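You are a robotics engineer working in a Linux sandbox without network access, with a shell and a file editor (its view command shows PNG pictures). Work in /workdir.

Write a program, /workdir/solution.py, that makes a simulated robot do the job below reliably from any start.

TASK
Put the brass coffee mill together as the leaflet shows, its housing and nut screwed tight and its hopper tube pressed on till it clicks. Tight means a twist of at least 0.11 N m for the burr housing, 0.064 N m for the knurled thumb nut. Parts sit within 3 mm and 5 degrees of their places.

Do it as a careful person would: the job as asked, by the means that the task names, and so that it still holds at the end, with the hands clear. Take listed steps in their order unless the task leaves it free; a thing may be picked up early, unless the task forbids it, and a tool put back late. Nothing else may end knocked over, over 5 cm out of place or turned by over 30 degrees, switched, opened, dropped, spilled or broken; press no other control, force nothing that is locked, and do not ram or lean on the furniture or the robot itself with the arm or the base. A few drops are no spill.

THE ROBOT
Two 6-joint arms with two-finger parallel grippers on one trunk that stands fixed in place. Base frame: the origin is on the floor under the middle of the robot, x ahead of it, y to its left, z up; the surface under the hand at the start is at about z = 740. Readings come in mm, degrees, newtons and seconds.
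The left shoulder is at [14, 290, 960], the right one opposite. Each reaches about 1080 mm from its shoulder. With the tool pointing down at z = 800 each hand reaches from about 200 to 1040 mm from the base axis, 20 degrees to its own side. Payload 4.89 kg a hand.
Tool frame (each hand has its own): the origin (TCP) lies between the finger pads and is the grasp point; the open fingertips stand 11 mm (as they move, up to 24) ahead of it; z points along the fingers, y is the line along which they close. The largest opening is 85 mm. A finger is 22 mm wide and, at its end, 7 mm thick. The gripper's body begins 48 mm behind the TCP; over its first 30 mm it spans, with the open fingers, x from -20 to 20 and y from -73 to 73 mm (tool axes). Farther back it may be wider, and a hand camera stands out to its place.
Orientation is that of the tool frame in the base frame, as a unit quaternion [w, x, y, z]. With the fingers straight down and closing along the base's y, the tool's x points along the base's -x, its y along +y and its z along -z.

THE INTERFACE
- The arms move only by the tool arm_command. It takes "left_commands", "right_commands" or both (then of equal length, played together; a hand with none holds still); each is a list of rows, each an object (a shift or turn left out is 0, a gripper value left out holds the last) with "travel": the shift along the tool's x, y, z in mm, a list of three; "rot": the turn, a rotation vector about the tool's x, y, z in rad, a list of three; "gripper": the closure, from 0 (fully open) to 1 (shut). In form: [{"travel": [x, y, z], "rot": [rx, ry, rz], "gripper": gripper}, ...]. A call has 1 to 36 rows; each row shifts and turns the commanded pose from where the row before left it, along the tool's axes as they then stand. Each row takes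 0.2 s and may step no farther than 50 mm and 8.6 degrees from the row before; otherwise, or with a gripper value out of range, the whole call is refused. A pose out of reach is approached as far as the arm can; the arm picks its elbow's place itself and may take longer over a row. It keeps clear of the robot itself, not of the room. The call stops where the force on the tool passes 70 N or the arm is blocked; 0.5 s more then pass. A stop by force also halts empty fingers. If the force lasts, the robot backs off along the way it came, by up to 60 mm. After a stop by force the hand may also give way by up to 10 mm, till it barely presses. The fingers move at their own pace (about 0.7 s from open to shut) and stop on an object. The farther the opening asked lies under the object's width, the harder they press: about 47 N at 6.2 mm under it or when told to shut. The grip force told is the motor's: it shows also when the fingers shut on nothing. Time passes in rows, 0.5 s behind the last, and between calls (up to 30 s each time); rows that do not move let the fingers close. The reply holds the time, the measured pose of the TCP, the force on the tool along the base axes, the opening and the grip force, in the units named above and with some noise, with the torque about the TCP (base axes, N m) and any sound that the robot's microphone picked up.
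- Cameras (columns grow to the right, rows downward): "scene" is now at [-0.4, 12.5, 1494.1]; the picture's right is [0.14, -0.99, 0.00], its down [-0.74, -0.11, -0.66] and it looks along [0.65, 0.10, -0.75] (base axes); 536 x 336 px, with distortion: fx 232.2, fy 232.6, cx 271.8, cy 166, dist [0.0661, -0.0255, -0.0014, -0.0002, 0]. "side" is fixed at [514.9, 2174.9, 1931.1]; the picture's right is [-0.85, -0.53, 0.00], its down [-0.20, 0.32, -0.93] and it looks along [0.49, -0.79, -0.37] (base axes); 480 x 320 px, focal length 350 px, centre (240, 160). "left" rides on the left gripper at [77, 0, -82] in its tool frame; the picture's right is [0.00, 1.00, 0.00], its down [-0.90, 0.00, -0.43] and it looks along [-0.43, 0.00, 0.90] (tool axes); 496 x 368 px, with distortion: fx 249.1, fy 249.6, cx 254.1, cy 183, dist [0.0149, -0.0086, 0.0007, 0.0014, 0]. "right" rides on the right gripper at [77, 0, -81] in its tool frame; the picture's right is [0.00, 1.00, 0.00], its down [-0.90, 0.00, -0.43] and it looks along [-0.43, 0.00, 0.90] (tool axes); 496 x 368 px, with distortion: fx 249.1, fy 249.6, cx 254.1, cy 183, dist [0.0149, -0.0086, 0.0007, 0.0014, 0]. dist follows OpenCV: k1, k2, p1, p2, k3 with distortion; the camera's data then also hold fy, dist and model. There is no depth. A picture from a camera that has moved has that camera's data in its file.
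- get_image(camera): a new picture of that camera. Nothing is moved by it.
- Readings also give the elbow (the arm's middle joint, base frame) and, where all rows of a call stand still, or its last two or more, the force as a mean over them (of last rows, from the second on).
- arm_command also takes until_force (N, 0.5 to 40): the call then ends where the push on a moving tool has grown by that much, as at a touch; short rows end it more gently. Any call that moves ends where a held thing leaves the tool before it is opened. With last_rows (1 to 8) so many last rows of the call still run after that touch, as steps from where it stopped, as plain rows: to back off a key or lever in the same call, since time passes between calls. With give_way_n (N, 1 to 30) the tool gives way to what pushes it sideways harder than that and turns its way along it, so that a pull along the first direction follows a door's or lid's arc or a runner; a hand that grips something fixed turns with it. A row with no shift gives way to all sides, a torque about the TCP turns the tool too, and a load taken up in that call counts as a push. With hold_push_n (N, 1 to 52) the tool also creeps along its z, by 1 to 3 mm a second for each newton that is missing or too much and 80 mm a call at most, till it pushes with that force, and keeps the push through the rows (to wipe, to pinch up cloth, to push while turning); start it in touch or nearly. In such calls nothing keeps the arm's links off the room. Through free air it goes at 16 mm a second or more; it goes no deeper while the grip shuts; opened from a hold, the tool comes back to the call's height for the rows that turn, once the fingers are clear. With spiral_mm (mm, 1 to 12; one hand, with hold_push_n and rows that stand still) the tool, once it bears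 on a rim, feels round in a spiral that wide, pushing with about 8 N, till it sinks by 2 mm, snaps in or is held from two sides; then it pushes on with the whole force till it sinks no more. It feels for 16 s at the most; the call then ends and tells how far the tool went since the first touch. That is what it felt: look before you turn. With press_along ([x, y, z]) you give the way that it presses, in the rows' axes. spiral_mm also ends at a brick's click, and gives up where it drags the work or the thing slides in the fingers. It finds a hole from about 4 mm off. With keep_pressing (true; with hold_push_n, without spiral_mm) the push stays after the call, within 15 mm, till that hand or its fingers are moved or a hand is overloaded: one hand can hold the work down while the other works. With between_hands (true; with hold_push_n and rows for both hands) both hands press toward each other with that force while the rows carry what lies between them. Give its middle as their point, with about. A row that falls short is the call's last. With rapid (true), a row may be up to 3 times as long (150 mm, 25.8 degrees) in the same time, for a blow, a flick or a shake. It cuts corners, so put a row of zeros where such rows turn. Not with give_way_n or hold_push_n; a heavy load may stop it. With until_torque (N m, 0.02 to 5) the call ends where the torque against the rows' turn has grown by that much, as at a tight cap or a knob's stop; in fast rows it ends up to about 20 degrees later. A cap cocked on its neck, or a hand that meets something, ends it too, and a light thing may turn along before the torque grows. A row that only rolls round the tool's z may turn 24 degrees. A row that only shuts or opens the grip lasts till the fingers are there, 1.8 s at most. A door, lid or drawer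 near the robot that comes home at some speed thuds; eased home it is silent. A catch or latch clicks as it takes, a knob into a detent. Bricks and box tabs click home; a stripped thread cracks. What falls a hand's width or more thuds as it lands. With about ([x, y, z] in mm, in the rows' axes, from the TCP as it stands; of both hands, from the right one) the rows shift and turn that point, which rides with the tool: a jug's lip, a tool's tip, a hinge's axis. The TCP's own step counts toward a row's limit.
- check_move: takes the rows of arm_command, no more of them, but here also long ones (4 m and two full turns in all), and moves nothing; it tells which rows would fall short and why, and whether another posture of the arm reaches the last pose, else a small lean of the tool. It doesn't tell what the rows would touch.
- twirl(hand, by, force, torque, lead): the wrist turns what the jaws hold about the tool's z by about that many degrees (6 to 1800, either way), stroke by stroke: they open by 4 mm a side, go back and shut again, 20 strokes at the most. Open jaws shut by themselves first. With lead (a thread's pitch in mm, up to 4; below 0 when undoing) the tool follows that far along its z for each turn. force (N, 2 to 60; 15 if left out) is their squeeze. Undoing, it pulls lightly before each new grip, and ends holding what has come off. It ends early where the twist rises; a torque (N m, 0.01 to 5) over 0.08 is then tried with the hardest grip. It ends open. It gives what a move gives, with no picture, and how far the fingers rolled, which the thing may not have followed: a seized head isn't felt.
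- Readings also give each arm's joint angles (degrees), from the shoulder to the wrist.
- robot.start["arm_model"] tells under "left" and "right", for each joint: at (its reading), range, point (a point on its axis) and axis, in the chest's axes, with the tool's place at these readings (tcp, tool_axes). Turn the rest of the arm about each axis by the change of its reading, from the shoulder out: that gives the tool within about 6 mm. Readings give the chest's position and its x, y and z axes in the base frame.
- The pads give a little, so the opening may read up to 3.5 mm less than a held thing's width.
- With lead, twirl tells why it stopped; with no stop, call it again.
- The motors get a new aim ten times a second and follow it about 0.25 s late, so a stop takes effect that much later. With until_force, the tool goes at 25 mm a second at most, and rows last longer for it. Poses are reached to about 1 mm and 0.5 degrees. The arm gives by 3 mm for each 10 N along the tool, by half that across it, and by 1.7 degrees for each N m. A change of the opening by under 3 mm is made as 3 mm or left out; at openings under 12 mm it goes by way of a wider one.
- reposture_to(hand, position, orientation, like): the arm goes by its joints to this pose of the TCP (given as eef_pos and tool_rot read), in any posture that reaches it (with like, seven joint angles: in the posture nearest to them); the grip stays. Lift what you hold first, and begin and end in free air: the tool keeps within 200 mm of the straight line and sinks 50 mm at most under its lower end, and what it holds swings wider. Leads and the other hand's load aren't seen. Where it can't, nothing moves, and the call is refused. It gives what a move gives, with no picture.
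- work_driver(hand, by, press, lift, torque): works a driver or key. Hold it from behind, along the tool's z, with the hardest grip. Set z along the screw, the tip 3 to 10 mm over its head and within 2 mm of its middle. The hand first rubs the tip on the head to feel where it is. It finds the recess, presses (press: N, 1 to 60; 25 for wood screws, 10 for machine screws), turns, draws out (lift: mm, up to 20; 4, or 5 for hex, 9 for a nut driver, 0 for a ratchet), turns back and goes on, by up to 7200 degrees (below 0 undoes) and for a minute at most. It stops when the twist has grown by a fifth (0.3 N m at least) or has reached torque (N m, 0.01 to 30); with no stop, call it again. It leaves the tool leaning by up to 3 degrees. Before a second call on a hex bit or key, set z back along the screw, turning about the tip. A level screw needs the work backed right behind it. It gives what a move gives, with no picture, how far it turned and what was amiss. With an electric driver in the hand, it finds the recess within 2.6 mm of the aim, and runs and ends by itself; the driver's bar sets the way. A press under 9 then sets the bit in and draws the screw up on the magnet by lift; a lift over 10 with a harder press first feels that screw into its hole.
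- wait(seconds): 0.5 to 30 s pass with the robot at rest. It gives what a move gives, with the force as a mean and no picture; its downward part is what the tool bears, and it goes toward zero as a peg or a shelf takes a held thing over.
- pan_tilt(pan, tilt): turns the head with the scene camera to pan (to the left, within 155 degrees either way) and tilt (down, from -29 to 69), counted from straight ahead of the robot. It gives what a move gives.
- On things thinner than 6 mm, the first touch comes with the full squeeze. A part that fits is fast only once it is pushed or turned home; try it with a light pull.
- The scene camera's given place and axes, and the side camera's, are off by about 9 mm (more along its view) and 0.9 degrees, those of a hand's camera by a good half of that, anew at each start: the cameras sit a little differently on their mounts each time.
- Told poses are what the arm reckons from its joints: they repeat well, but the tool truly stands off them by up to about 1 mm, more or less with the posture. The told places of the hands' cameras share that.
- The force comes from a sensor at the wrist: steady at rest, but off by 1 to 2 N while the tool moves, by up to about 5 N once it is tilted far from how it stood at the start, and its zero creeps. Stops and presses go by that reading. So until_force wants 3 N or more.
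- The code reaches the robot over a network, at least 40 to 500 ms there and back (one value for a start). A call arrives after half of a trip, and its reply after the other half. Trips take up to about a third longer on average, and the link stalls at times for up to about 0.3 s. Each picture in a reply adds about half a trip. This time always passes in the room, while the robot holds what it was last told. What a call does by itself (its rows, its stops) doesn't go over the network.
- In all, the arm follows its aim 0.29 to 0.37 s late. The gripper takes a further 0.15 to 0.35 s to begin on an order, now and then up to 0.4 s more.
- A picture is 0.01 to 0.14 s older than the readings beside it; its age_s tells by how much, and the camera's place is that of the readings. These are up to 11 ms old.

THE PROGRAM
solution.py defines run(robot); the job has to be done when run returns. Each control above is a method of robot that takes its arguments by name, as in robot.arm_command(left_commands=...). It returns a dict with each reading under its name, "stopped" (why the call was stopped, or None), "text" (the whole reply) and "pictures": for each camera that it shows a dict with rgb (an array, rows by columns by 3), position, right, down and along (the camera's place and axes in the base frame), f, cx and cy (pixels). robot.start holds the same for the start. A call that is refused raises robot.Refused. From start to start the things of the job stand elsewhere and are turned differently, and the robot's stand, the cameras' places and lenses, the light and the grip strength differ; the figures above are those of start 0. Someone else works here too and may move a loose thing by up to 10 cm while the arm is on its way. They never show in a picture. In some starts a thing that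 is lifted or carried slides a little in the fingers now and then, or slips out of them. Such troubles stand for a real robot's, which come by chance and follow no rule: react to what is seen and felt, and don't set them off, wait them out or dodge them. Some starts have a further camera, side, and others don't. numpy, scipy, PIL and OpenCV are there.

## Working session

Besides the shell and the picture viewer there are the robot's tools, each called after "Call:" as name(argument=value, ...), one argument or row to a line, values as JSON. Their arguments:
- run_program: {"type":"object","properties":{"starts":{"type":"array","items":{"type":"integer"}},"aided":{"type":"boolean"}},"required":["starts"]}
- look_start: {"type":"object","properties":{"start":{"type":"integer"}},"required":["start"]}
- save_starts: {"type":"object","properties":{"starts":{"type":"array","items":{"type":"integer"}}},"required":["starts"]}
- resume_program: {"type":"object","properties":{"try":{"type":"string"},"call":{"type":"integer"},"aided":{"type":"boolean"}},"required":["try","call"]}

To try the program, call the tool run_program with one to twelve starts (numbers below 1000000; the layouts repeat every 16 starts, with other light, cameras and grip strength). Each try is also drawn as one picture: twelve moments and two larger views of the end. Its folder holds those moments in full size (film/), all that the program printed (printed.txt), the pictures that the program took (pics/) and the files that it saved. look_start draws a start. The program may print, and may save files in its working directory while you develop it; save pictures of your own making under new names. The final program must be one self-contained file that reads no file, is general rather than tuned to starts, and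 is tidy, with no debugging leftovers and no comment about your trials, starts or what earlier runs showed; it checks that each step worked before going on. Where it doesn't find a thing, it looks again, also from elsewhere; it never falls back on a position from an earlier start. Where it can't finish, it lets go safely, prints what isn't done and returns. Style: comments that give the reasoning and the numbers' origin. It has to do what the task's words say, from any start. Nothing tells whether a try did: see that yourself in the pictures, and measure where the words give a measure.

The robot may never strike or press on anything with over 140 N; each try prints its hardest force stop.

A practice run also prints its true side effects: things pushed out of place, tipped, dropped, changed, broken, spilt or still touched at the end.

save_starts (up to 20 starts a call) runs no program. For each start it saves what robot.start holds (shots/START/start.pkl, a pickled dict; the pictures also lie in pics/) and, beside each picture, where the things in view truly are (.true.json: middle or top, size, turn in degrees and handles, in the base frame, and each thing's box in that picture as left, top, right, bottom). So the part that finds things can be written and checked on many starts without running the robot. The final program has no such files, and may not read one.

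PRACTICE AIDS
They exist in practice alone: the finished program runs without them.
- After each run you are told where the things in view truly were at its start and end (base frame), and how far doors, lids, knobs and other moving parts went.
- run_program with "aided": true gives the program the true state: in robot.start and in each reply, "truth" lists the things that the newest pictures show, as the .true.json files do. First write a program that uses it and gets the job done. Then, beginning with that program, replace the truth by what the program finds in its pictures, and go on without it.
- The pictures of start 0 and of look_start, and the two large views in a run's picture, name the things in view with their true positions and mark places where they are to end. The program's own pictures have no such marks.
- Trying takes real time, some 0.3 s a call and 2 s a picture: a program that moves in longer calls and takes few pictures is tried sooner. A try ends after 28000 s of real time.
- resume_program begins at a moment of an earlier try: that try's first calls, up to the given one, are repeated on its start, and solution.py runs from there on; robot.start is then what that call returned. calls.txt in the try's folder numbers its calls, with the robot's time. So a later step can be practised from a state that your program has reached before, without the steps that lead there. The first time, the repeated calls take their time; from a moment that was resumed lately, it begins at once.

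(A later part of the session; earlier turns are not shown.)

```bash
cd /workdir && wc -l src/* && cat dev/build.sh && cat dev/ed.py
```

```text
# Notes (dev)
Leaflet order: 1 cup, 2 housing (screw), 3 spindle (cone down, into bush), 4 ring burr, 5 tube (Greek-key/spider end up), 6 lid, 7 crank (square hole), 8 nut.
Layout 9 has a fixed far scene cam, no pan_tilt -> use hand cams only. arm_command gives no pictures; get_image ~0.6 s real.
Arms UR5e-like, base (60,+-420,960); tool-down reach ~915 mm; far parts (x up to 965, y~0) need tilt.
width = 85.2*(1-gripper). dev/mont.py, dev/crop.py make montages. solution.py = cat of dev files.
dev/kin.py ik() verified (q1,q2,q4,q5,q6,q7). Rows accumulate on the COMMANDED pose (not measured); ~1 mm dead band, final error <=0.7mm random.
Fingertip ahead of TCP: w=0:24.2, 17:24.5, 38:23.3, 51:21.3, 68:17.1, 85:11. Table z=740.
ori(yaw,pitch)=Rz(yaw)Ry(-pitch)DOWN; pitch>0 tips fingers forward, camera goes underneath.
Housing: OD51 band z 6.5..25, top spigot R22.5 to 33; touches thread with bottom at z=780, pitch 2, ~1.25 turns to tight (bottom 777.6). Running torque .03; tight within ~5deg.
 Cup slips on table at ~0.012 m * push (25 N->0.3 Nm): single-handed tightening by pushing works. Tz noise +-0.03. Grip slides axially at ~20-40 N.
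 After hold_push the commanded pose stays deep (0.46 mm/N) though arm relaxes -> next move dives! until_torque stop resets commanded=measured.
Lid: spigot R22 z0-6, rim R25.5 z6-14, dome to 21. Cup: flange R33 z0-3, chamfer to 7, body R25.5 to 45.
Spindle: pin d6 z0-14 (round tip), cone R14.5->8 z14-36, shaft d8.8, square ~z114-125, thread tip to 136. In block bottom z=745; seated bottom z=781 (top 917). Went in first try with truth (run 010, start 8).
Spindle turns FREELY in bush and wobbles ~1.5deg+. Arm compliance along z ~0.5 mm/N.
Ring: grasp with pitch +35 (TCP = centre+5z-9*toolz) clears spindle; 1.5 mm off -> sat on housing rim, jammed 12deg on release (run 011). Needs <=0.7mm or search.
 (correction: in 011/012 the fingertips were level with ring bottom and so could hit the housing rim; grip ring higher.) Ring seated z 797..821. Spindle can rest leaning 3deg (run 012).
Tube truth yaw = direction of its TOP (key band) end. Replays (resume) are not exactly identical.
Tube: grasp lying with ori(yaw toward bottom end, +30), upright at pitch -60 (camera on top sees spider). Put hub over (leaning) tip, down till bottom ~824, centre, down; resistance from bottom 804; r['heard']=='snap' at ~25 N; seated 803..878 (run 014). Lying tube's truth yaw is unreliable.
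  124 src/p1_base.py
  151 src/p2_shapes.py
  428 src/p3_vision.py
  207 src/p4_arm.py
  364 src/p5_bench.py
  434 src/p6_job.py
 1708 total
#!/bin/bash
# build.sh [dev [steps]]
cd /workdir; cat src/p*.py > solution.py
if [ "$1" = dev ]; then echo "STEPS = ${2:-99}; CHAOS = dict(${3})" >> solution.py; cat dev/harness.py >> solution.py; fi
python3 -c "compile(open('solution.py').read(),'s','exec')" && wc -l solution.py
P={k:__import__('glob').glob(f'/workdir/src/p{k}_*')[0] for k in range(1,7)}; P['h']='/workdir/dev/harness.py'; P['m']='/workdir/dev/mock.py'
def sub(f,a,b):
    f=P[f]; s=open(f).read(); assert s.count(a)==1,(f,a,s.count(a)); open(f,'w').write(s.replace(a,b))
def cut(f,a,b,new):
    f=P[f]; s=open(f).read(); assert s.count(a)==1,(f,a,s.count(a)); i=s.index(a); j=s.index(b,i+1) if b else len(s); open(f,'w').write(s[:i]+new+s[j:])
```

```bash
cd /workdir && cat src/p1* src/p2*
```

```text
"""Assembles the brass coffee mill in the order of its leaflet.

Cup, burr housing (screwed), spindle, ring burr, hopper tube (pressed till it clicks), lid,
crank, thumb nut (screwed).

All seeing is done with the two hand cameras. Colour blobs tell roughly where the parts lie;
the edges of small geometric models, fitted to close pictures, then tell exactly where a part is
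on the table, in the fingers or on the mill. Every part is lowered under a force guard, and the
height at which it comes to rest tells whether it went in.

Units are mm, degrees, N and N m. A pose is a 4 x 4 matrix in the base frame. A part's own frame
has its origin in the middle of its underside and z along its axis, up as it sits in the mill.
"""
from collections import namedtuple
from contextlib import suppress
from functools import cached_property
from itertools import cycle, product
from operator import itemgetter

import cv2
import numpy as np
from numpy.linalg import inv, norm
from scipy.spatial.distance import cdist
from scipy.spatial.transform import Rotation

TABLE = 740.0
X, Y, Z = np.eye(3)
first = itemgetter(0)


class Trouble(Exception):
    """A step did not work out; the message says why."""


class Missing(Trouble):
    """A part is not where it was thought to be, and has to be looked for."""

    def __init__(self, name, how):
        super().__init__(f"the {name} {how}")
        self.name = name


# ---------------------------------------------------------------------------------- geometry

def pose(position=(0, 0, 0), rotation=np.eye(3)):
    matrix = np.eye(4)
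    matrix[:3, :3], matrix[:3, 3] = rotation, position
    return matrix


def turn(vector):
    """The rotation matrix of a rotation vector in degrees."""
    return Rotation.from_rotvec(vector, degrees=True).as_matrix()


def turn_of(rotation):
    return Rotation.from_matrix(rotation[:3, :3]).as_rotvec(degrees=True)


def shifted(frame, shift):
    return pose(shift) @ frame


def at_height(frame, height):
    return shifted(frame, (height - frame[2, 3]) * Z)


def turned(frame, vector, centre):
    """The pose turned by a rotation vector (base axes) about a point."""
    return pose(centre, turn(vector)) @ pose(-np.asarray(centre)) @ frame


def placed(frame, points):
    return np.asarray(points) @ frame[:3, :3].T + frame[:3, 3]


def between(start, goal, share):
    rotation = start[:3, :3] @ turn(share * turn_of(inv(start) @ goal))
    return pose(start[:3, 3] + share * (goal[:3, 3] - start[:3, 3]), rotation)


def unit(vectors):
    return vectors / (norm(vectors, axis=-1, keepdims=True) + 1e-12)


def heading(vector):
    return np.degrees(np.arctan2(vector[1], vector[0]))


def direction(degrees):
    return turn(degrees * Z)[:, 0]


def wrapped(angle, period=360.0):
    return (angle + period / 2) % period - period / 2


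def tilt(frame):
    return np.degrees(np.arccos(np.clip(frame[2, 2], -1, 1)))


def lies(frame):
    return abs(tilt(frame) - 90) < 45


def leaning(axis):
    """The least rotation that takes the vertical to an axis."""
    return turn(np.degrees(np.arccos(np.clip(unit(axis)[2], -1, 1))) * unit(np.cross(Z, axis)))


def levelled(frame):
    """The frame's rotation with its tilt taken out."""
    return leaning(frame[:3, 2]).T @ frame[:3, :3]


def attitude(yaw, pitch):
    """Tool axes with the fingers closing level: pointing down, then tipped by pitch towards the
    heading yaw. A negative pitch swings the camera up, over the fingertips."""
    return turn(yaw * Z) @ turn(-pitch * Y) @ np.diag([-1.0, 1.0, -1.0])


def yaw_of(tool):
    return heading(tool[:3, 1]) - 90


# ------------------------------------------------------------------------------------ shapes

EDGE_SPACING = 1.5


def circle(radius, height, count):
    angles = np.linspace(0, 2 * np.pi, count, endpoint=False)
    return np.c_[radius * np.cos(angles), radius * np.sin(angles), np.full(count, height)]


def straight_edge(start, end):
    """Points along a straight edge, its corners left out, each with the edge's direction."""
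    count = max(2, int(norm(end - start) / EDGE_SPACING))
    points = start + np.outer((np.arange(count) + 1) / (count + 1), end - start)
    return np.c_[points, np.tile(unit(end - start), (count, 1))]


class Turned:
    """A solid of revolution. Its outline lists (radius, height), up the outside and down the inside."""
    CELL = 0.2

    def __init__(self, outline, offset=0.0):
        self.outline, self.offset = np.array(outline, float), offset * X
        self.sides = list(zip(self.outline, np.roll(self.outline, -1, 0)))
        self.hulls = [np.vstack([circle(*low, 20), circle(*high, 20)]) + self.offset
                      for low, high in self.sides if high[1] > low[1]]
        ways = unit(np.roll(self.outline, -1, 0) - self.outline)
        sharp = (ways * np.roll(ways, 1, 0)).sum(1) < np.cos(np.radians(25))
        rims = np.vstack([circle(r, z, max(20, int(2 * np.pi * r / EDGE_SPACING)))
                          for r, z in self.outline[sharp] if r > 0])
        self.rims = np.c_[rims + self.offset, unit(np.cross(Z, rims))]
        cells = np.round(self.outline / self.CELL).astype(np.int32)
        self.section = cv2.fillPoly(np.zeros(cells.max(0)[::-1] + 3, np.uint8), [cells], 1)
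        self.section = cv2.erode(self.section, np.ones((3, 3), np.uint8)) > 0

    def edges(self, eye):
        """The rims, and the lines along which the flanks turn away from the eye."""
        eye, edges = eye - self.offset, [self.rims]
        for (r0, z0), (r1, z1) in self.sides:
            if z1 - z0 < 2:
                continue
            cosine = (r0 + (eye[2] - z0) * (r1 - r0) / (z1 - z0)) / (norm(eye[:2]) + 1e-9)
            for sign in (-1, 1) if abs(cosine) < 1 else ():
                out = direction(heading(eye) + sign * np.degrees(np.arccos(cosine)))
                edges.append(straight_edge(self.offset + r0 * out + z0 * Z, self.offset + r1 * out + z1 * Z))
        return np.vstack(edges)

    def contains(self, points):
        column = np.round(norm((points - self.offset)[..., :2], axis=-1) / self.CELL).astype(int)
        row = np.round(points[..., 2] / self.CELL).astype(int)
        rows, columns = self.section.shape
        return (row > 0) & self.section[np.clip(row, 0, rows - 1), np.minimum(column, columns - 1)]


class Wire:
    """Bare straight edges, given as pairs of ends."""
    hulls = ()

    def __init__(self, *pairs):
        self.rims = np.vstack([straight_edge(*np.array(pair, float)) for pair in pairs])

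    def edges(self, eye):
        return self.rims

    def contains(self, points):
        return np.zeros(points.shape[:-1], bool)


class Box(Wire):
    def __init__(self, x, y, z):
        corners = np.array([(a, b, c) for a in x for b in y for c in z], float)
        super().__init__(*[(a, b) for i, a in enumerate(corners) for b in corners[:i] if (a != b).sum() == 1])
        self.hulls, self.low, self.high = [corners], corners.min(0), corners.max(0)

    def contains(self, points):
        return ((points > self.low + 0.1) & (points < self.high - 0.1)).all(-1)


def sleeve(inner, outer, low, high):
    return Turned([(inner, low), (outer, low), (outer, high), (inner, high)])


def fingertip(opening):
    """How far the fingertips stand ahead of the TCP; the linkage draws them back as they open."""
    return np.interp(opening, [0, 17, 38, 51, 68, 85], [24.2, 24.5, 23.3, 21.3, 17.1, 11.0])


def finger_shape(opening):
    """Pads, their backs and the links behind them: what the fingers hide from the camera."""
    tip, side = fingertip(opening), opening / 2
    boxes = [(11, 0, 7, 38, 0), (8, 7, 14, 42, 4), (14, 1, 22, 75, 39), (19, 22, 60, 75, 52)]
    return [Box((-half, half), (sign * (side + inner), sign * (side + outer)), (tip - back, tip - front))
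            for half, inner, outer, back, front in boxes for sign in (-1, 1)]


# The edges of the wide open pads that the camera sees against the table (tool frame).
PAD_EDGES = [Wire(*[np.array(pair) * [1, sign, 1] for sign in (-1, 1) for pair in (
    [(10.3, 43, 8.5), (10.3, 48.5, 8.5)], [(-11, 42.6, -25), (-11, 42.6, 4)],
    [(-6, 42.6, 10.8), (6, 42.6, 10.8)], [(11, 49, 0), (11, 49, 6)])])]

# The parts' sizes were measured by triangulation in close pictures.
KNOB_REACH = 68.5
SQUARE_HOLE = [(3.3 * a, 3.3 * b, 14) for a, b in ((1, 1), (-1, 1), (-1, -1), (1, -1), (1, 1))]
SHAPES = {
    "cup": [Turned([(0, 0), (33, 0), (33, 3), (25.4, 6.9), (25.5, 45), (22.6, 45), (22.6, 2), (0, 2)])],
    "housing": [Turned([(17, 0), (22.3, 0), (22.3, 8), (25.2, 8), (25.5, 25), (22.5, 25), (22.5, 33),
                        (20.4, 33), (20.4, 19), (17, 19)]),
                Turned([(3.3, 3), (6.5, 3), (6.5, 15), (4.3, 15)])],
    "spindle": [Turned([(0, 0), (3, 1), (3, 14), (14.2, 14), (7.5, 36), (4.4, 36), (4.4, 112), (0, 112)]),
                Box((-3.1, 3.1), (-3.1, 3.1), (112, 123)),
                Turned([(0, 123), (2.9, 123), (2.9, 135), (2.1, 136), (0, 136)])],
    "ring": [Turned([(15.5, 0), (20, 0), (19.9, 24), (10.8, 24)])],
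    "tube": [sleeve(22.9, 25.5, 0, 75), sleeve(4.8, 9.3, 59.5, 65.5)],
    "lid": [Turned([(19, 0), (22, 0), (22, 6), (25.5, 6), (25.5, 14), (16, 18.5), (4.7, 21), (4.7, 15), (19, 10)])],
    "crank": [Box((-8, 8), (-8, 8), (0, 14)), Wire(*zip(SQUARE_HOLE, SQUARE_HOLE[1:])),
              Box((8, 76), (-6, 6), (0, 3)),
              Turned([(0, 3), (7, 3), (9.5, 12), (9.5, 27), (6, 32), (0, 32)], KNOB_REACH)],
    "nut": [Turned([(4, 0), (9.7, 0), (9.7, 13), (3, 13), (3, 4)])],
    "block": [Box((-35, 35), (-35, 35), (0, 19))],
}
# The height of each part's underside in the finished mill, in the leaflet's order.
SEAT = {"cup": 0, "housing": 36, "spindle": 39, "ring": 55, "tube": 61, "lid": 130, "crank": 151, "nut": 165}
BODY = ("cup", "housing", "ring", "tube", "lid")


def joined(names):
    """The shape of parts put together. The flush seams on its flank do not show, so they are no edges."""
    solids = [Turned(solid.outline + [0, SEAT[name]]) for name in names for solid in SHAPES[name]]
    top = max(z for solid in solids for r, z in solid.outline if r > 25)
    for solid in solids:
        radii, heights = norm(solid.rims[:, :2], axis=1), solid.rims[:, 2]
        solid.rims = solid.rims[(radii < 25) | (heights < 10) | (heights >= top)]
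    return solids


def cloud(shape):
    """Points some 8 mm apart all over a shape, for judging clearances."""
    hulls = [hull for solid in shape for hull in solid.hulls]
    points = np.vstack([np.linspace(hull, np.roll(hull, by, 0), 12).reshape(-1, 3)
                        for hull in hulls for by in (1, 2, len(hull) // 2)])
    return points[np.unique(points // 8, axis=0, return_index=True)[1]]


SHAPES.update({"mill up to the " + top: joined(BODY[:BODY.index(top) + 1]) for top in BODY[1:]})
CLOUD = {name: cloud(shape) for name, shape in SHAPES.items()}
CORNERS = {name: np.vstack([hull for solid in shape for hull in solid.hulls]) for name, shape in SHAPES.items()}
MIDDLE = {name: (corners.min(0) + corners.max(0)) / 2 for name, corners in CORNERS.items()}
HEIGHT = {name: corners[:, 2].max() for name, corners in CORNERS.items()}
STUFF = {**dict.fromkeys(SHAPES, "brass"), "spindle": "steel", "ring": "steel", "crank": "steel", "block": "wood"}
```

```bash
cd /workdir && cat src/p3*
```

```text
# ------------------------------------------------------------------------------ edge fitting

# How far a fit may shift (mm) and turn (degrees) a part that rests on the table.
ON_TABLE = (3, 3, 0.5, 0, 0, 5)
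SEEN = 0.36    # a fit's support is 0.5 to 0.9 on the part itself, 0.1 on bare table, 0.3 amid other parts


def sample(image, pixels):
    """The image's values at an array of (column, row) pairs."""
    flat = pixels.reshape(len(pixels), -1, 2).astype(np.float32)
    values = cv2.remap(image, flat, None, cv2.INTER_LINEAR)
    return values.reshape(pixels.shape[:-1] + image.shape[2:])


class View:
    """A picture of a hand camera, with all that is needed to measure in it."""

    def __init__(self, picture, mount, tool, opening):
        self.rgb = np.asarray(picture["rgb"], np.float32)
        axes = np.array([picture["right"], picture["down"], picture["along"]]).T
        self.told = pose(picture["position"], Rotation.from_matrix(axes).as_matrix())
        self.mount, self.tool = mount, tool
        self.fingers = (finger_shape(opening), tool)
        self.focal = np.array([picture["f"], picture.get("fy", picture["f"])])
        self.centre = np.array([picture["cx"], picture["cy"]])
        self.distortion = np.array(picture.get("dist", np.zeros(5)), float)

    @property
    def pose(self):
        return self.told @ self.mount

    def project(self, points):
        local = placed(inv(self.pose), points)
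        ideal = local[..., :2] / np.maximum(local[..., 2:], 0.1 * norm(local, axis=-1, keepdims=True))
        x, y = np.moveaxis(ideal, -1, 0)
        k1, k2, p1, p2, k3 = self.distortion
        r2 = x * x + y * y
        gain = 1 + r2 * (k1 + r2 * (k2 + r2 * k3))
        bent = np.stack([x * gain + 2 * p1 * x * y + p2 * (r2 + 2 * x * x),
                         y * gain + p1 * (r2 + 2 * y * y) + 2 * p2 * x * y], -1)
        # Beyond the picture's corners the distortion formula would fold back into the picture.
        return np.where(r2[..., None] < 2.2, bent, ideal) * self.focal + self.centre

    def on_level(self, pixel, height):
        """The point at that height which is seen at the pixel."""
        ideal = cv2.undistortPoints(((pixel - self.centre) / self.focal).reshape(1, 1, 2), np.eye(3), self.distortion)
        ray = self.pose[:3, :3] @ np.append(ideal, 1)
        return self.pose[:3, 3] + ray * (height - self.pose[2, 3]) / min(ray[2], -1e-3)

    def shows(self, pixels, margin=2):
        return ((pixels >= margin) & (pixels <= np.array(self.rgb.shape[1::-1]) - 1 - margin)).all(-1)

    @cached_property
    def colours(self):
        return colour_masks(self)

    @cached_property
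    def slopes(self):
        """Products of the colour gradients (xx, xy, yy), in units of the picture's own grain."""
        smooth = cv2.GaussianBlur(self.rgb, (0, 0), 0.7)
        dx, dy = cv2.Scharr(smooth, -1, 1, 0), cv2.Scharr(smooth, -1, 0, 1)
        products = np.dstack([(dx * dx).sum(2), (dx * dy).sum(2), (dy * dy).sum(2)])
        return products / max(np.median(products[..., 0] + products[..., 2]), 48.0 ** 2)

    def slope(self, pixels, normals):
        """How steeply the colour changes across each normal; pixels has a row of places per normal."""
        nx, ny = normals[:, :1], normals[:, 1:]
        xx, xy, yy = np.moveaxis(sample(self.slopes, pixels), -1, 0)
        return np.sqrt(np.maximum(xx * nx * nx + 2 * xy * nx * ny + yy * ny * ny, 0))

    def edge_at(self, pixels, normals):
        """From 0 to 1: how clearly an edge with these normals runs through the pixels."""
        clear = self.slope(pixels, normals) - 1.5 * self.slope(pixels, normals[:, ::-1] * [1, -1])
        return np.maximum(clear, 0) / (np.maximum(clear, 0) + 3)


class Contour:
    """The edges of a shape at a pose, as far as they can be seen in a view."""

    def __init__(self, view, shape, frame, others=(), bare=False):
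        self.view = view
        eye = view.pose[:3, 3]
        self.edges = np.vstack([solid.edges(placed(inv(frame), eye)) for solid in shape])
        # An edge that is seen nearly end on keeps fewer of its points, as it has fewer pixels.
        lengths = norm(np.cross(self.edges[:, 3:], unit(self.edges[:, :3] - placed(inv(frame), eye))), axis=1)
        self.edges = self.edges[np.diff(np.cumsum(lengths) // 1, prepend=0) > 0]
        points = placed(frame, self.edges[:, :3])
        steps = np.r_[0.7, np.arange(1.5, 40, 1.5), np.arange(40, 160, 3.0)]
        sight = points[:, None] + unit(eye - points)[:, None] * steps[:, None]
        seen = view.shows(view.project(points), 5)
        for solids, where in [] if bare else [(shape, frame), view.fingers, *others]:
            for solid in solids:
                seen[seen] = ~solid.contains(placed(inv(where), sight[seen])).any(1)
        self.edges = self.edges[seen & (seen.sum() >= 8)]    # fewer points than that tell nothing
        self.put(frame)

    def __len__(self):
        return len(self.edges)

    def put(self, frame):
        """Sets pixels and normals, and pull: pixels along the normal per mm of each base axis."""
        self.points = placed(frame, self.edges[:, :3])
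        self.pixels = self.view.project(self.points)
        per_mm = np.stack([self.view.project(self.points + axis) - self.pixels for axis in (X, Y, Z)], -1)
        along = np.einsum("nij,nj->ni", per_mm, self.edges[:, 3:] @ frame[:3, :3].T)
        self.normals = unit(along[:, ::-1] * [1, -1])
        self.pull = np.einsum("ni,nij->nj", self.normals, per_mm)
        self.per_mm = per_mm

    def support(self, shifts=np.zeros((1, 3))):
        """For each shift of the shape, the share of its edges that the picture bears out."""
        if not len(self):
            return np.zeros(len(shifts))
        pixels = self.pixels[:, None] + np.einsum("nij,sj->nsi", self.per_mm, shifts)
        return self.view.edge_at(pixels, self.normals).mean(0)

    def gaps(self, reach):
        """Pixels along each normal to the picture's nearest strong edge, and a weight for each."""
        steps = np.arange(-reach - 1, reach + 1.1, 0.5)
        places = self.pixels[:, None] + self.normals[:, None] * steps[:, None]
        slope = self.view.slope(places, self.normals)
        before, peak, after = slope[:, :-4], slope[:, 2:-2], slope[:, 4:]
        merit = peak * np.exp(-(steps[2:-2] / reach) ** 2) * ((peak >= slope[:, 1:-3]) & (peak >= slope[:, 3:-1]))
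        best = np.arange(len(places)), merit.argmax(1)
        bend = np.maximum(2 * peak[best] - before[best] - after[best], 1e-3)
        gaps = steps[2:-2][best[1]] + np.clip((after[best] - before[best]) / (2 * bend), -0.5, 0.5)
        clear = self.view.edge_at(places[:, 2:-2][best][:, None], self.normals)[:, 0]
        return gaps, clear ** 2 * (merit[best] > 0) / (1 + (3 * gaps / reach) ** 2) ** 2

    def closeness(self):
        """Like support, but sharp enough to tell poses apart that differ by a pixel."""
        return self.gaps(3)[1].mean() if len(self) else 0

    def motion(self, centre):
        """Pixels along the normals per mm of shift and per degree of turn about a centre."""
        return np.c_[self.pull, np.radians(np.cross(self.points - centre, self.pull))]


def stepped(frame, step):
    return shifted(turned(frame, step[3:], frame[:3, 3]), step[:3])


def refine(contours, frame, play, reaches=(3, 3, 2, 2, 1.5, 1.5)):
    """Moves a pose till its contours lie on the pictures' edges. The rows of play are the shifts
    and turns (mm, degrees) by which the pose may well be wrong; it is held in all other ways."""
    play = np.atleast_2d(np.diag(play) if np.ndim(play) == 1 else play)
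    contours = list(filter(len, contours))
    used = np.zeros(len(play))
    for reach in reaches:
        normal, right = np.eye(len(play)), -used
        for contour in contours:
            contour.put(frame)
            gaps, weights = contour.gaps(reach)
            motion = contour.motion(frame[:3, 3]) @ play.T
            normal = normal + motion.T @ (motion * weights[:, None])
            right = right + motion.T @ (gaps * weights)
        step = np.linalg.solve(normal, right)
        used += step
        frame = stepped(frame, step @ play)
    for contour in contours:
        contour.put(frame)
    return frame


def grid(one, other, reach, step):
    """Shifts along two axes, out to a reach."""
    span = np.arange(-round(reach / step), round(reach / step) + 1) * step
    pairs = np.array([(a, b) for a in span for b in span if np.hypot(a, b) <= reach + 1e-6])
    return pairs @ [one, other]


def fit(view, shape, guess, reach, play, others=(), axes=(X, Y)):
    """The pose within reach of a guess that the picture bears out best, and its contour."""
    pixel = norm(guess[:3, 3] - view.pose[:3, 3]) / view.focal[0]
    shifts = grid(*axes, reach, max(pixel, reach / 20))
    guess = shifted(guess, shifts[Contour(view, shape, guess, others).support(shifts).argmax()])
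    contour = Contour(view, shape, guess, others)
    return refine([contour], guess, play), contour


def locate(view, shape, guesses, *arguments, **options):
    """The best fit from any of several guesses, and its support."""
    fits = [fit(view, shape, guess, *arguments, **options) for guess in guesses]
    frame, contour = max(fits, key=lambda pair: pair[1].closeness())
    return frame, contour.support()[0]


def calibrate(views, parts):
    """Corrects the mounting of the camera that took these views, with open jaws. The fingertips
    fix where it sits; parts (name: pose) that it saw from several places fix where it points."""
    mount = views[0].mount
    bodies = [(None, [Contour(view, PAD_EDGES, view.tool, bare=True) for view in views])]
    for name, frame in parts.items():
        bodies.append((frame, [Contour(view, SHAPES[name], frame) for view in views]))
    play = np.r_[[5.0] * 3, [0.5 if parts else 0.05] * 3, np.tile([10, 10, 0.5, 0, 0, 5], len(parts))]
    used = np.zeros(len(play))
    for reach in (3, 3, 3, 2, 2, 2, 1.5, 1.5):
        normal, right = np.eye(len(play)), -used
        for index, (frame, contours) in enumerate(bodies):
            for contour in filter(len, contours):
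                contour.put(frame if index else contour.view.tool)
                gaps, weights = contour.gaps(reach)
                camera = contour.view.pose
                motion = np.zeros((len(gaps), len(play)))
                if index:
                    motion[:, 6 * index:6 * index + 6] = contour.motion(frame[:3, 3])
                else:
                    weights /= len(views)    # the fingers show the same thing in every view
                motion[:, :6] = -contour.motion(camera[:3, 3]) @ np.kron(np.eye(2), camera[:3, :3])
                motion *= play
                normal = normal + motion.T @ (motion * weights[:, None])
                right = right + motion.T @ (gaps * weights)
        step = np.linalg.solve(normal, right)
        used += step
        steps = (step * play).reshape(-1, 6)
        mount[:] = mount @ pose(steps[0, :3], turn(steps[0, 3:]))
        bodies[1:] = [(stepped(frame, step), contours) for (frame, contours), step in zip(bodies[1:], steps[1:])]


def calibrate_roughly(views):
    """A first correction of the mounting, which may be off by 20 mm, from the fingertips alone."""
    mount, shifts, trials = views[0].mount, grid(X, Y, 13, 0.6), []
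    for depth in np.arange(-27, 27.1, 1.5):
        mount[:] = pose(depth * Z)
        support = sum(Contour(view, PAD_EDGES, view.tool, bare=True).support(shifts @ view.pose[:3, :3].T)
                      for view in views)
        trials.append((support.max(), depth * Z - shifts[support.argmax()]))
    mount[:] = pose(max(trials, key=first)[1])
    calibrate(views, {})


# ------------------------------------------------------------------- finding parts by colour

def colour_masks(view):
    """Where the picture shows table, brass, wood, steel and dark things. Hues are taken relative
    to the table's, the greenest large surface, so the light and the camera's cast drop out."""
    smooth = cv2.GaussianBlur(view.rgb, (0, 0), 0.9) + 8
    light = smooth[..., 1]
    red, yellow = np.log(smooth[..., 0] / light), np.log(light / smooth[..., 2])
    lit = light > 0.5 * np.percentile(light, 70)
    table = lit & (red <= np.percentile(red[lit], 15))
    for _ in range(3):
        red, yellow = red - np.median(red[table]), yellow - np.median(yellow[table])
        table = lit & (abs(red) < 0.07) & (abs(yellow) < 0.12)
    near = cv2.GaussianBlur(np.dstack([light * table, table]), (0, 0), 20)
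    shade = light * (near[..., 1] + 1e-4) / (near[..., 0] + 1e-4 * np.median(light[table]))
    brass = ((yellow > 0.35) & (yellow > 0.9 * red)) | ((shade > 1.25) & (yellow > 0.06))
    wood = (red > 0.36) & ~brass
    steel = (yellow < -0.09) & (red - yellow > 0.2) & (shade > 0.4) & ~wood
    return {"table": table, "brass": brass, "wood": wood, "steel": steel, "dark": (shade < 0.55) & ~brass}


def silhouette(view, shape, frame, window=np.s_[0:, 0:]):
    """Where a shape covers the picture, or a window of it."""
    mask = np.zeros(view.rgb[window].shape[:2], np.uint8)
    for hull in (hull for solid in shape for hull in solid.hulls):
        pixels = view.project(placed(frame, hull)) - [window[1].start, window[0].start]
        cv2.fillConvexPoly(mask, cv2.convexHull(np.round(8 * pixels).astype(np.int32)), 1, shift=3)
    return mask > 0


def knob_tint(view, frame):
    """How much redder a crank is where its wooden knob belongs than at its hub."""
    ends = np.array([circle(5, 7, 12), circle(5, 18, 12) + KNOB_REACH * X])
    red, _, blue = sample(view.rgb, view.project(placed(frame, ends))).mean(1).T + 4
    return red[1] / blue[1] - red[0] / blue[0]


class Blob:
    """A patch of foreign colour, with its holes filled."""

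    def __init__(self, view, border):
        self.view = view
        left, top, width, height = cv2.boundingRect(border)
        margin = max(width, height)
        self.corner = np.maximum([left - margin, top - margin], 0)
        self.window = np.s_[self.corner[1]:top + height + margin, self.corner[0]:left + width + margin]
        mask = cv2.fillPoly(np.zeros(view.rgb[self.window].shape[:2], np.uint8), [border - self.corner], 1)
        around = cv2.dilate(mask, np.ones((13, 13), np.uint8)) > cv2.dilate(mask, np.ones((7, 7), np.uint8))
        self.mask = mask > 0
        self.middle = np.argwhere(self.mask).mean(0)[::-1] + self.corner
        self.share = {stuff: found[self.window][self.mask].mean() for stuff, found in view.colours.items()}
        self.on_table = view.colours["table"][self.window][around].mean() > 0.35

    def outline(self, name, frame):
        return silhouette(self.view, SHAPES[name], frame, self.window)

    def match(self, name, rotation):
        """How well the part, resting on the table like that, covers the blob (0 to 1), and where."""
        frame = resting(name, rotation, (0, 0))
        middle = placed(frame, MIDDLE[name])
        target = self.view.on_level(self.middle, middle[2])
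        frame = shifted(frame, target - middle)
        drawn = np.argwhere(self.outline(name, frame))
        if len(drawn):
            frame = shifted(frame, target - self.view.on_level(drawn.mean(0)[::-1] + self.corner, middle[2]))
        drawn = self.outline(name, frame)
        cover = (drawn & self.mask).sum() / (drawn | self.mask).sum()
        # Lid and housing have nearly one outline, but the housing shows steel and table inside.
        if name in ("lid", "housing") and (self.share["brass"] > 0.88) != (name == "lid"):
            cover -= 0.25
        if name == "crank" and knob_tint(self.view, frame) < 0:
            cover -= 0.25
        return cover, frame


def blobs_in(view, known):
    """The blobs on the table that neither the picture's border nor a finger cuts off. The known
    things (name: pose) are blanked out, since what is sought may have rolled up against one."""
    masks = view.colours
    fingers = silhouette(view, *view.fingers)
    blanks = {name: cv2.dilate(np.uint8(silhouette(view, SHAPES[name], frame)), None) for name, frame in known.items()}
    # What is thinner than 5 pixels is a seam of the table, unless it is bright steel: a shaft or an arm.
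    for stuffs, least in (("brass", "wood"), 5), (("steel", "dark", "wood"), 5), (("steel", "wood"), 2), (("steel",), 2):
        mask = np.any([masks[stuff] for stuff in stuffs], 0).astype(np.uint8)
        mask = cv2.morphologyEx(mask, cv2.MORPH_CLOSE, np.ones((3, 3), np.uint8))
        for name in known:
            mask &= ~(blanks[name] * (STUFF[name] in stuffs))
        mask = cv2.morphologyEx(mask, cv2.MORPH_OPEN, cv2.getStructuringElement(cv2.MORPH_ELLIPSE, (least, least)))
        for border in cv2.findContours(mask, cv2.RETR_EXTERNAL, cv2.CHAIN_APPROX_SIMPLE)[0]:
            columns, rows = border[:, 0].T
            if 40 < cv2.contourArea(border) < 20000 and view.shows(border).all() and not fingers[rows, columns].any():
                blob = Blob(view, border)
                if blob.on_table:
                    yield blob


def resting(name, rotation, place):
    """The pose of a part that lies on the table, turned like that, with its middle over a place."""
    middle = rotation @ MIDDLE[name]
    return pose([place[0] - middle[0], place[1] - middle[1], TABLE - (CORNERS[name] @ rotation[2]).min()], rotation)


def resting_turns(name, fallen):
    """The sides on which a part may lie: as it was laid out, or any if it has fallen. For each
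    side, the rotations that differ in outline."""
    yaws = [turn(yaw * Z) for yaw in range(0, 360, 15)]
    if name == "block":
        return [yaws[:6]]
    if name == "crank":
        return [yaws @ turn(roll * X) for roll in ((0, -90, 90) if fallen else (0,))]
    lying = yaws @ turn({"cup": 100, "spindle": 95}.get(name, 90) * Y)    # a wide foot tips the axis down
    if name == "spindle":
        return [lying]
    if fallen and name in SEAT:
        return [[np.eye(3)], [turn(180 * X)], lying]
    return [[np.eye(3)]] + [lying] * (name == "tube")


def variants(name, frame, fallen):
    """Poses that a blob's outline can hardly tell apart: a little turned, or end for end."""
    yaws = [-5, 0, 5] if lies(frame) or name in ("crank", "block") else [0]
    if fallen and lies(frame) and name in ("housing", "ring", "tube", "lid", "nut"):
        yaws += [175, 180, 185]
    return [resting(name, turn(yaw * Z) @ frame[:3, :3], placed(frame, MIDDLE[name])) for yaw in yaws]


def engraving(view, frame):
    """How much more of the engraved band shows on a tube's upper half, where it belongs, than on
    its lower half (-1 to 1)."""
    facing = heading(placed(inv(frame), view.pose[:3, 3]))
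    flank = np.array([25.5 * direction(facing + angle) for angle in range(-45, 46, 3)])
    roughness = []
    for start in (43, 16):    # the band spans 45 to 57 mm of the tube's 75
        points = flank[:, None] + np.outer(np.arange(start, start + 16.1, 1), Z)
        light = np.log(sample(view.rgb, view.project(placed(frame, points))).sum(2) + 20)
        roughness.append(abs(2 * light[:, 2:-2] - light[:, 4:] - light[:, :-4]).mean())
    return (roughness[0] - roughness[1]) / (sum(roughness) + 1e-6)


def judge(views, name, guesses, known):
    """The best of some guessed poses, and its support in the three nearest views that show it."""
    shape, others = SHAPES[name], [(SHAPES[other], frame) for other, frame in known.items()]
    clear = [view for view in views if view.shows(view.project(placed(guesses[0], CORNERS[name]))).all()
             and not (silhouette(view, shape, guesses[0]) & silhouette(view, *view.fingers)).any()]
    clear.sort(key=lambda view: norm(view.pose[:3, 3] - guesses[0][:3, 3]))
    if not clear:
        return guesses[0], -np.inf
    fits = max(([fit(view, shape, guess, 10, ON_TABLE, others) for view in clear[:3]] for guess in guesses),
               key=lambda fits: sum(contour.closeness() for _, contour in fits))
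    frame = fits[0][0]
    if name == "tube" and sum(engraving(contour.view, where) for where, contour in fits) < -0.3:
        frame = turned(frame, 180 * frame[:3, 0], placed(frame, MIDDLE[name]))
    return frame, np.mean([contour.support() for _, contour in fits])


def detect(views, names, known, fallen=False, near=None):
    """Rough poses of the named parts on the table, among the known ones (name: pose), and if
    so asked only near a point. Each blob suggests poses, and the edges judge them."""
    blobs = [blob for view in views for blob in blobs_in(view, known)]
    claims = []
    for name, rotations in [(name, rotations) for name in names for rotations in resting_turns(name, fallen)]:
        matches = [max((blob.match(name, rotation) for rotation in rotations), key=first)
                   for blob in blobs if blob.share[STUFF[name]] > 0.2]
        places = []
        for cover, frame in sorted(matches, key=first, reverse=True):
            place = placed(frame, MIDDLE[name])
            wanted = near is None or norm((place - near)[:2]) < 60
            if wanted and cover > 0.45 and all(norm(place - other) > 15 for other in places):
                places.append(place)
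                frame, support = judge(views, name, variants(name, frame, fallen), known)
                claims += [(cover + support, name, frame)] * bool(support > SEEN)
    found = {}
    for merit, name, frame in sorted(claims, key=first, reverse=True):
        gaps = [norm(placed(frame, MIDDLE[name]) - placed(where, MIDDLE[other])) for other, where in found.items()]
        if merit > 0.9 and name not in found and min(gaps, default=np.inf) > 30:
            found[name] = frame
            if name == "block":    # the upright spindle makes no blob of its own
                frame, support = judge(views, "spindle", [shifted(frame, 5 * Z)], {**known, **found})
                if support > 0.25:    # the wood's grain alone gives about 0.1
                    found["spindle"] = frame
    return found


def map_table(views):
    """Points along the top of whatever may stand behind the visible table (the leaflet there is
    265 mm high), and places on it that are at least 60 mm from its border."""
    cells = np.stack(np.meshgrid(np.arange(300, 1300, 10.0), np.arange(-900, 901, 10.0), TABLE, indexing="ij"), -1)[:, :, 0]
    votes = 0
    for view in views:
        vote = (view.colours["table"] - 0.4) * ~silhouette(view, *view.fingers)
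        votes += sample(cv2.blur(vote, (9, 9)), view.project(cells))
    free = cv2.morphologyEx((votes > 0).astype(np.uint8), cv2.MORPH_OPEN, np.ones((3, 3), np.uint8))
    free = cv2.morphologyEx(free, cv2.MORPH_CLOSE, np.ones((11, 11), np.uint8))    # over the parts themselves
    border = cv2.dilate(free, np.ones((3, 3), np.uint8)) > free
    behind = np.cumsum(free, 0) > 15
    return cells[border & behind] + 265 * Z, cells[cv2.distanceTransform(free, cv2.DIST_L2, 5) > 6]
```

```bash
cd /workdir && cat src/p4*
```

```text
# -------------------------------------------------------------------------------------- arms

FULL_OPENING = 85.2
# Link sizes, read off robot.start["arm_model"].
SHOULDER = np.array([60.0, 420.0, 960.0])
UPPER_ARM, FOREARM, ARM_OFFSET, WRIST_LINK, HAND_LENGTH = 425.0, 392.0, 134.0, 100.0, 242.0
# The joints' ranges, less a margin that also keeps off the stretched elbow and the straight wrist.
JOINT_LOW = np.array([-100, -60, 16, -50, 18, -170])
JOINT_HIGH = np.array([100, 100, 150, 260, 162, 170])
CAMERA, SIGHT = np.array([77, 0, -82]), np.array([-0.43, 0, 0.9])    # the hand camera's place and axis
ROW_TIME = 0.2
ROWS_PER_CALL = 36
GIVE = np.array([0.15, 0.15, 0.42])    # mm per N, measured with the tool pointing down

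# A part in the fingers: its pose in the tool frame and its width between the pads.
Load = namedtuple("Load", "name frame width")


def stretch(place):
    """How far the farther shoulder is from a place."""
    return np.hypot(place[0] - SHOULDER[0], abs(place[1]) + SHOULDER[1])


def hand_balls(opening):
    """Balls (x, y, z, radius) in the tool frame that wrap the gripper and its camera."""
    tip, side = fingertip(opening), opening / 2
    finger = [(x, side + 3.5, tip - back, 6.5) for x in (-5.5, 5.5) for back in (5, 15)]
    finger += [(0, side + 7, tip - 31, 13), (0, side + 13, tip - 50, 17), (0, 30 + side / 2, -50, 24)]
    body = [(0, 0, -68, 22), (0, 0, -105, 42), (0, 0, -150, 44), (0, 0, -195, 46),
            (-38, 0, -97, 25), (50, 0, -95, 16), (77, 0, -86, 21)]
    return np.array(finger + [(x, -y, z, r) for x, y, z, r in finger] + body)


class Arm:
    """One arm: its kinematics, its readings and the rows that move it."""

    def __init__(self, robot, readings, name):
        self.robot, self.readings, self.name = robot, readings, name
        self.side = 1 if name == "left" else -1
        self.shoulder = SHOULDER * [1, self.side, 1]
        self.aim = self.pose      # rows add to the commanded pose, so that is kept track of
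        self.mount = np.eye(4)    # the camera's true pose in the frame of its told one
        self.home = pose([430, self.side * 560, 1060], attitude(0, 0))    # out of the other arm's way
        self.station = self.aim   # where it waits while the other arm works
        self.load = None
        self.stopped, self.heard = None, ""

    @property
    def pose(self):
        w, x, y, z = self.readings[self.name + "_tool_rot"]
        return pose(self.readings[self.name + "_eef_pos"], Rotation.from_quat([x, y, z, w]).as_matrix())

    @property
    def opening(self):
        return self.readings[self.name + "_grip_width"]

    @property
    def force(self):
        return np.array(self.readings.get(self.name + "_mean force", self.readings[self.name + "_wrist_force"]))

    @property
    def roll(self):
        """The wrist's last joint, counted in the sense of a turn about the tool's z."""
        return -self.side * self.readings[self.name + "_joint angles"][6]

    def posture(self, tool):
        """The six joint angles for a tool pose and balls along the links, or None if out of range."""
        wrist = tool[:3, 3] - HAND_LENGTH * tool[:3, 2] - self.shoulder
        if norm(wrist[:2]) < 2 * ARM_OFFSET:
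            return None
        swing = np.arctan2(wrist[1], wrist[0]) + self.side * np.arcsin(ARM_OFFSET / norm(wrist[:2]))
        out = np.array([np.cos(swing), np.sin(swing), 0])
        across = np.array([-out[1], out[0], 0])
        link = unit(np.cross(tool[:3, 2], across))
        knuckle = wrist - WRIST_LINK * link
        cosine = (knuckle @ out) ** 2 + knuckle[2] ** 2 - UPPER_ARM ** 2 - FOREARM ** 2
        cosine /= 2 * UPPER_ARM * FOREARM
        if abs(cosine) > 1:
            return None
        bend = np.arccos(cosine)
        lean = np.arctan2(knuckle @ out, knuckle[2]) - np.arctan2(FOREARM * np.sin(bend), UPPER_ARM + FOREARM * cosine)
        back = -self.side * tool[:3, 2]
        joints = np.degrees([-self.side * swing, lean, bend, lean + bend + np.arctan2(link[2], link @ out),
                             np.arccos(np.clip(back @ across, -1, 1)),
                             np.arctan2(np.cross(-link, tool[:3, 0]) @ back, -link @ tool[:3, 0])])
        if (joints < JOINT_LOW).any() or (joints > JOINT_HIGH).any():
            return None
        elbow = UPPER_ARM * (np.sin(lean) * out + np.cos(lean) * Z)
        corner = knuckle - (knuckle @ across) * across
        centres = np.vstack([np.linspace(elbow, corner, 6), np.linspace(corner, knuckle, 3)[1:],
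                             np.linspace(knuckle, wrist, 3)[1:]]) + self.shoulder
        return joints, np.c_[centres, np.full(len(centres), 57.0)]

    def balls(self, tool, opening):
        """Balls in the base frame that wrap hand and arm, or None if the pose is out of range."""
        posture = self.posture(tool)
        if posture is None:
            return None
        hand = hand_balls(min(opening, FULL_OPENING))
        return np.vstack([np.c_[placed(tool, hand[:, :3]), hand[:, 3]], posture[1]])

    def call(self, control, **arguments):
        try:
            reply = getattr(self.robot, control)(**arguments)
        except self.robot.Refused as refusal:
            self.aim = self.pose
            raise Trouble(f"the {self.name} arm refuses a move ({refusal})") from refusal
        self.readings.update(reply)
        self.stopped = reply["stopped"]
        self.heard += str(reply.get("heard") or "")
        if self.stopped:    # the robot then goes on from where the tool is
            self.aim = self.pose

    def row_to(self, goal):
        """One row. The robot rounds rows to 0.1 mm, so the aim is advanced by the rounded row."""
        step = inv(self.aim) @ goal
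        travel, rot = np.round(step[:3, 3], 1), np.round(np.radians(turn_of(step)), 3)
        if abs(rot[2]) > np.radians(8.3):    # only a pure roll may be that fast
            rot[:2] = 0
        self.aim = self.aim @ pose(travel, turn(np.degrees(rot)))
        return {"travel": travel.tolist(), "rot": rot.tolist()}

    def move(self, *goals, speed=150.0, roll_speed=115.0, opening=None, rest=0, **options):
        """Straight lines through the goals; returns whether the call ran to its end."""
        rows = []
        for goal in goals:
            start = self.aim
            swing = turn_of(inv(start) @ goal)
            way = norm(goal[:3, 3] - start[:3, 3])
            rolls = norm(swing[:2]) < 0.3 and way < 0.02 * abs(swing[2])
            time = max(way / speed, norm(swing) / (roll_speed if rolls else 40.0))    # rows of 24 or 8.6 degrees
            count = int(np.ceil(time / ROW_TIME - 1e-3))
            rows += [self.row_to(between(start, goal, (k + 1) / count)) for k in range(count)]
        rows += [{} for _ in range(rest if rows else max(rest, 1))]
        if opening is not None:
            rows[0]["gripper"] = float(np.clip(1 - opening / FULL_OPENING, 0, 1))
        for done in range(0, len(rows), ROWS_PER_CALL):
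            self.call("arm_command", **{self.name + "_commands": rows[done:done + ROWS_PER_CALL]}, **options)
            self.check_load()
            if self.stopped:
                return False
        return True

    def trim(self):
        """Small errors add up over the rows. Out of touch, the reading shows where they have led."""
        miss = self.pose[:3, 3] - self.aim[:3, 3]
        if abs(miss).max() > 0.8:    # up to that, it is the arm's own scatter
            goal, self.aim = self.aim, shifted(self.aim, miss)
            self.move(goal, rest=1)

    def rise(self, height, **options):
        return self.move(shifted(self.aim, height * Z), **options)

    def jaws(self, opening):
        self.move(opening=opening)

    def spin(self, angle, lead=0.0, **options):
        """Rolls the tool about its own z, advancing by lead per turn."""
        steps = np.linspace(0, angle, int(abs(angle) / 92) + 2)[1:]
        return self.move(*[self.aim @ pose(lead * step / 360 * Z, turn(step * Z)) for step in steps], **options)

    def centre(self, point, place):
        """Brings a point (tool frame) over a place. The arm only stops at whole
        millimetres, so the last fraction is made up by leaning the hand, by a degree at most."""
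        for _ in range(3):
            lever = self.pose[:3, :3] @ point
            miss = (place - placed(self.pose, point)) * [1, 1, 0]
            if abs(miss).max() > 0.6:
                self.move(shifted(self.aim, np.round(miss)))
            elif norm(miss) > 0.2 and lever[2] < -20:
                lean = np.degrees(np.cross(lever[2] * Z, miss)) / lever[2] ** 2
                self.move(turned(self.aim, lean, self.aim[:3, 3]))

    def bear(self, push, zero):
        """Bears down with that force and no sideways load; zero is the force read out of touch."""
        for _ in range(3):
            miss = push * Z - (self.force - zero)
            if norm(miss) > 2.5:
                self.move(shifted(self.aim, -GIVE * miss), speed=25, rest=2)

    def ease(self):
        """Takes back a push, so that the hand does not spring down when it lets go."""
        bent = self.pose[2, 3] - self.aim[2, 3]
        if bent > 0.7:
            self.rise(bent, speed=40)

    @property
    def held(self):
        """The pose of the part in the fingers."""
        return self.pose @ self.load.frame

    def check_load(self):
        if self.load and not -3.6 < self.opening - self.load.width < 2:    # the pads give by up to 3.5 mm
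            name, self.load = self.load.name, None
            raise Missing(name, "is not in the fingers")

    def release(self, width):
        self.load = None
        self.ease()
        self.jaws(width + 16)

    def look(self):
        picture = self.robot.get_image(camera=self.name)["pictures"][self.name]
        return View(picture, self.mount, self.pose, self.opening)
```

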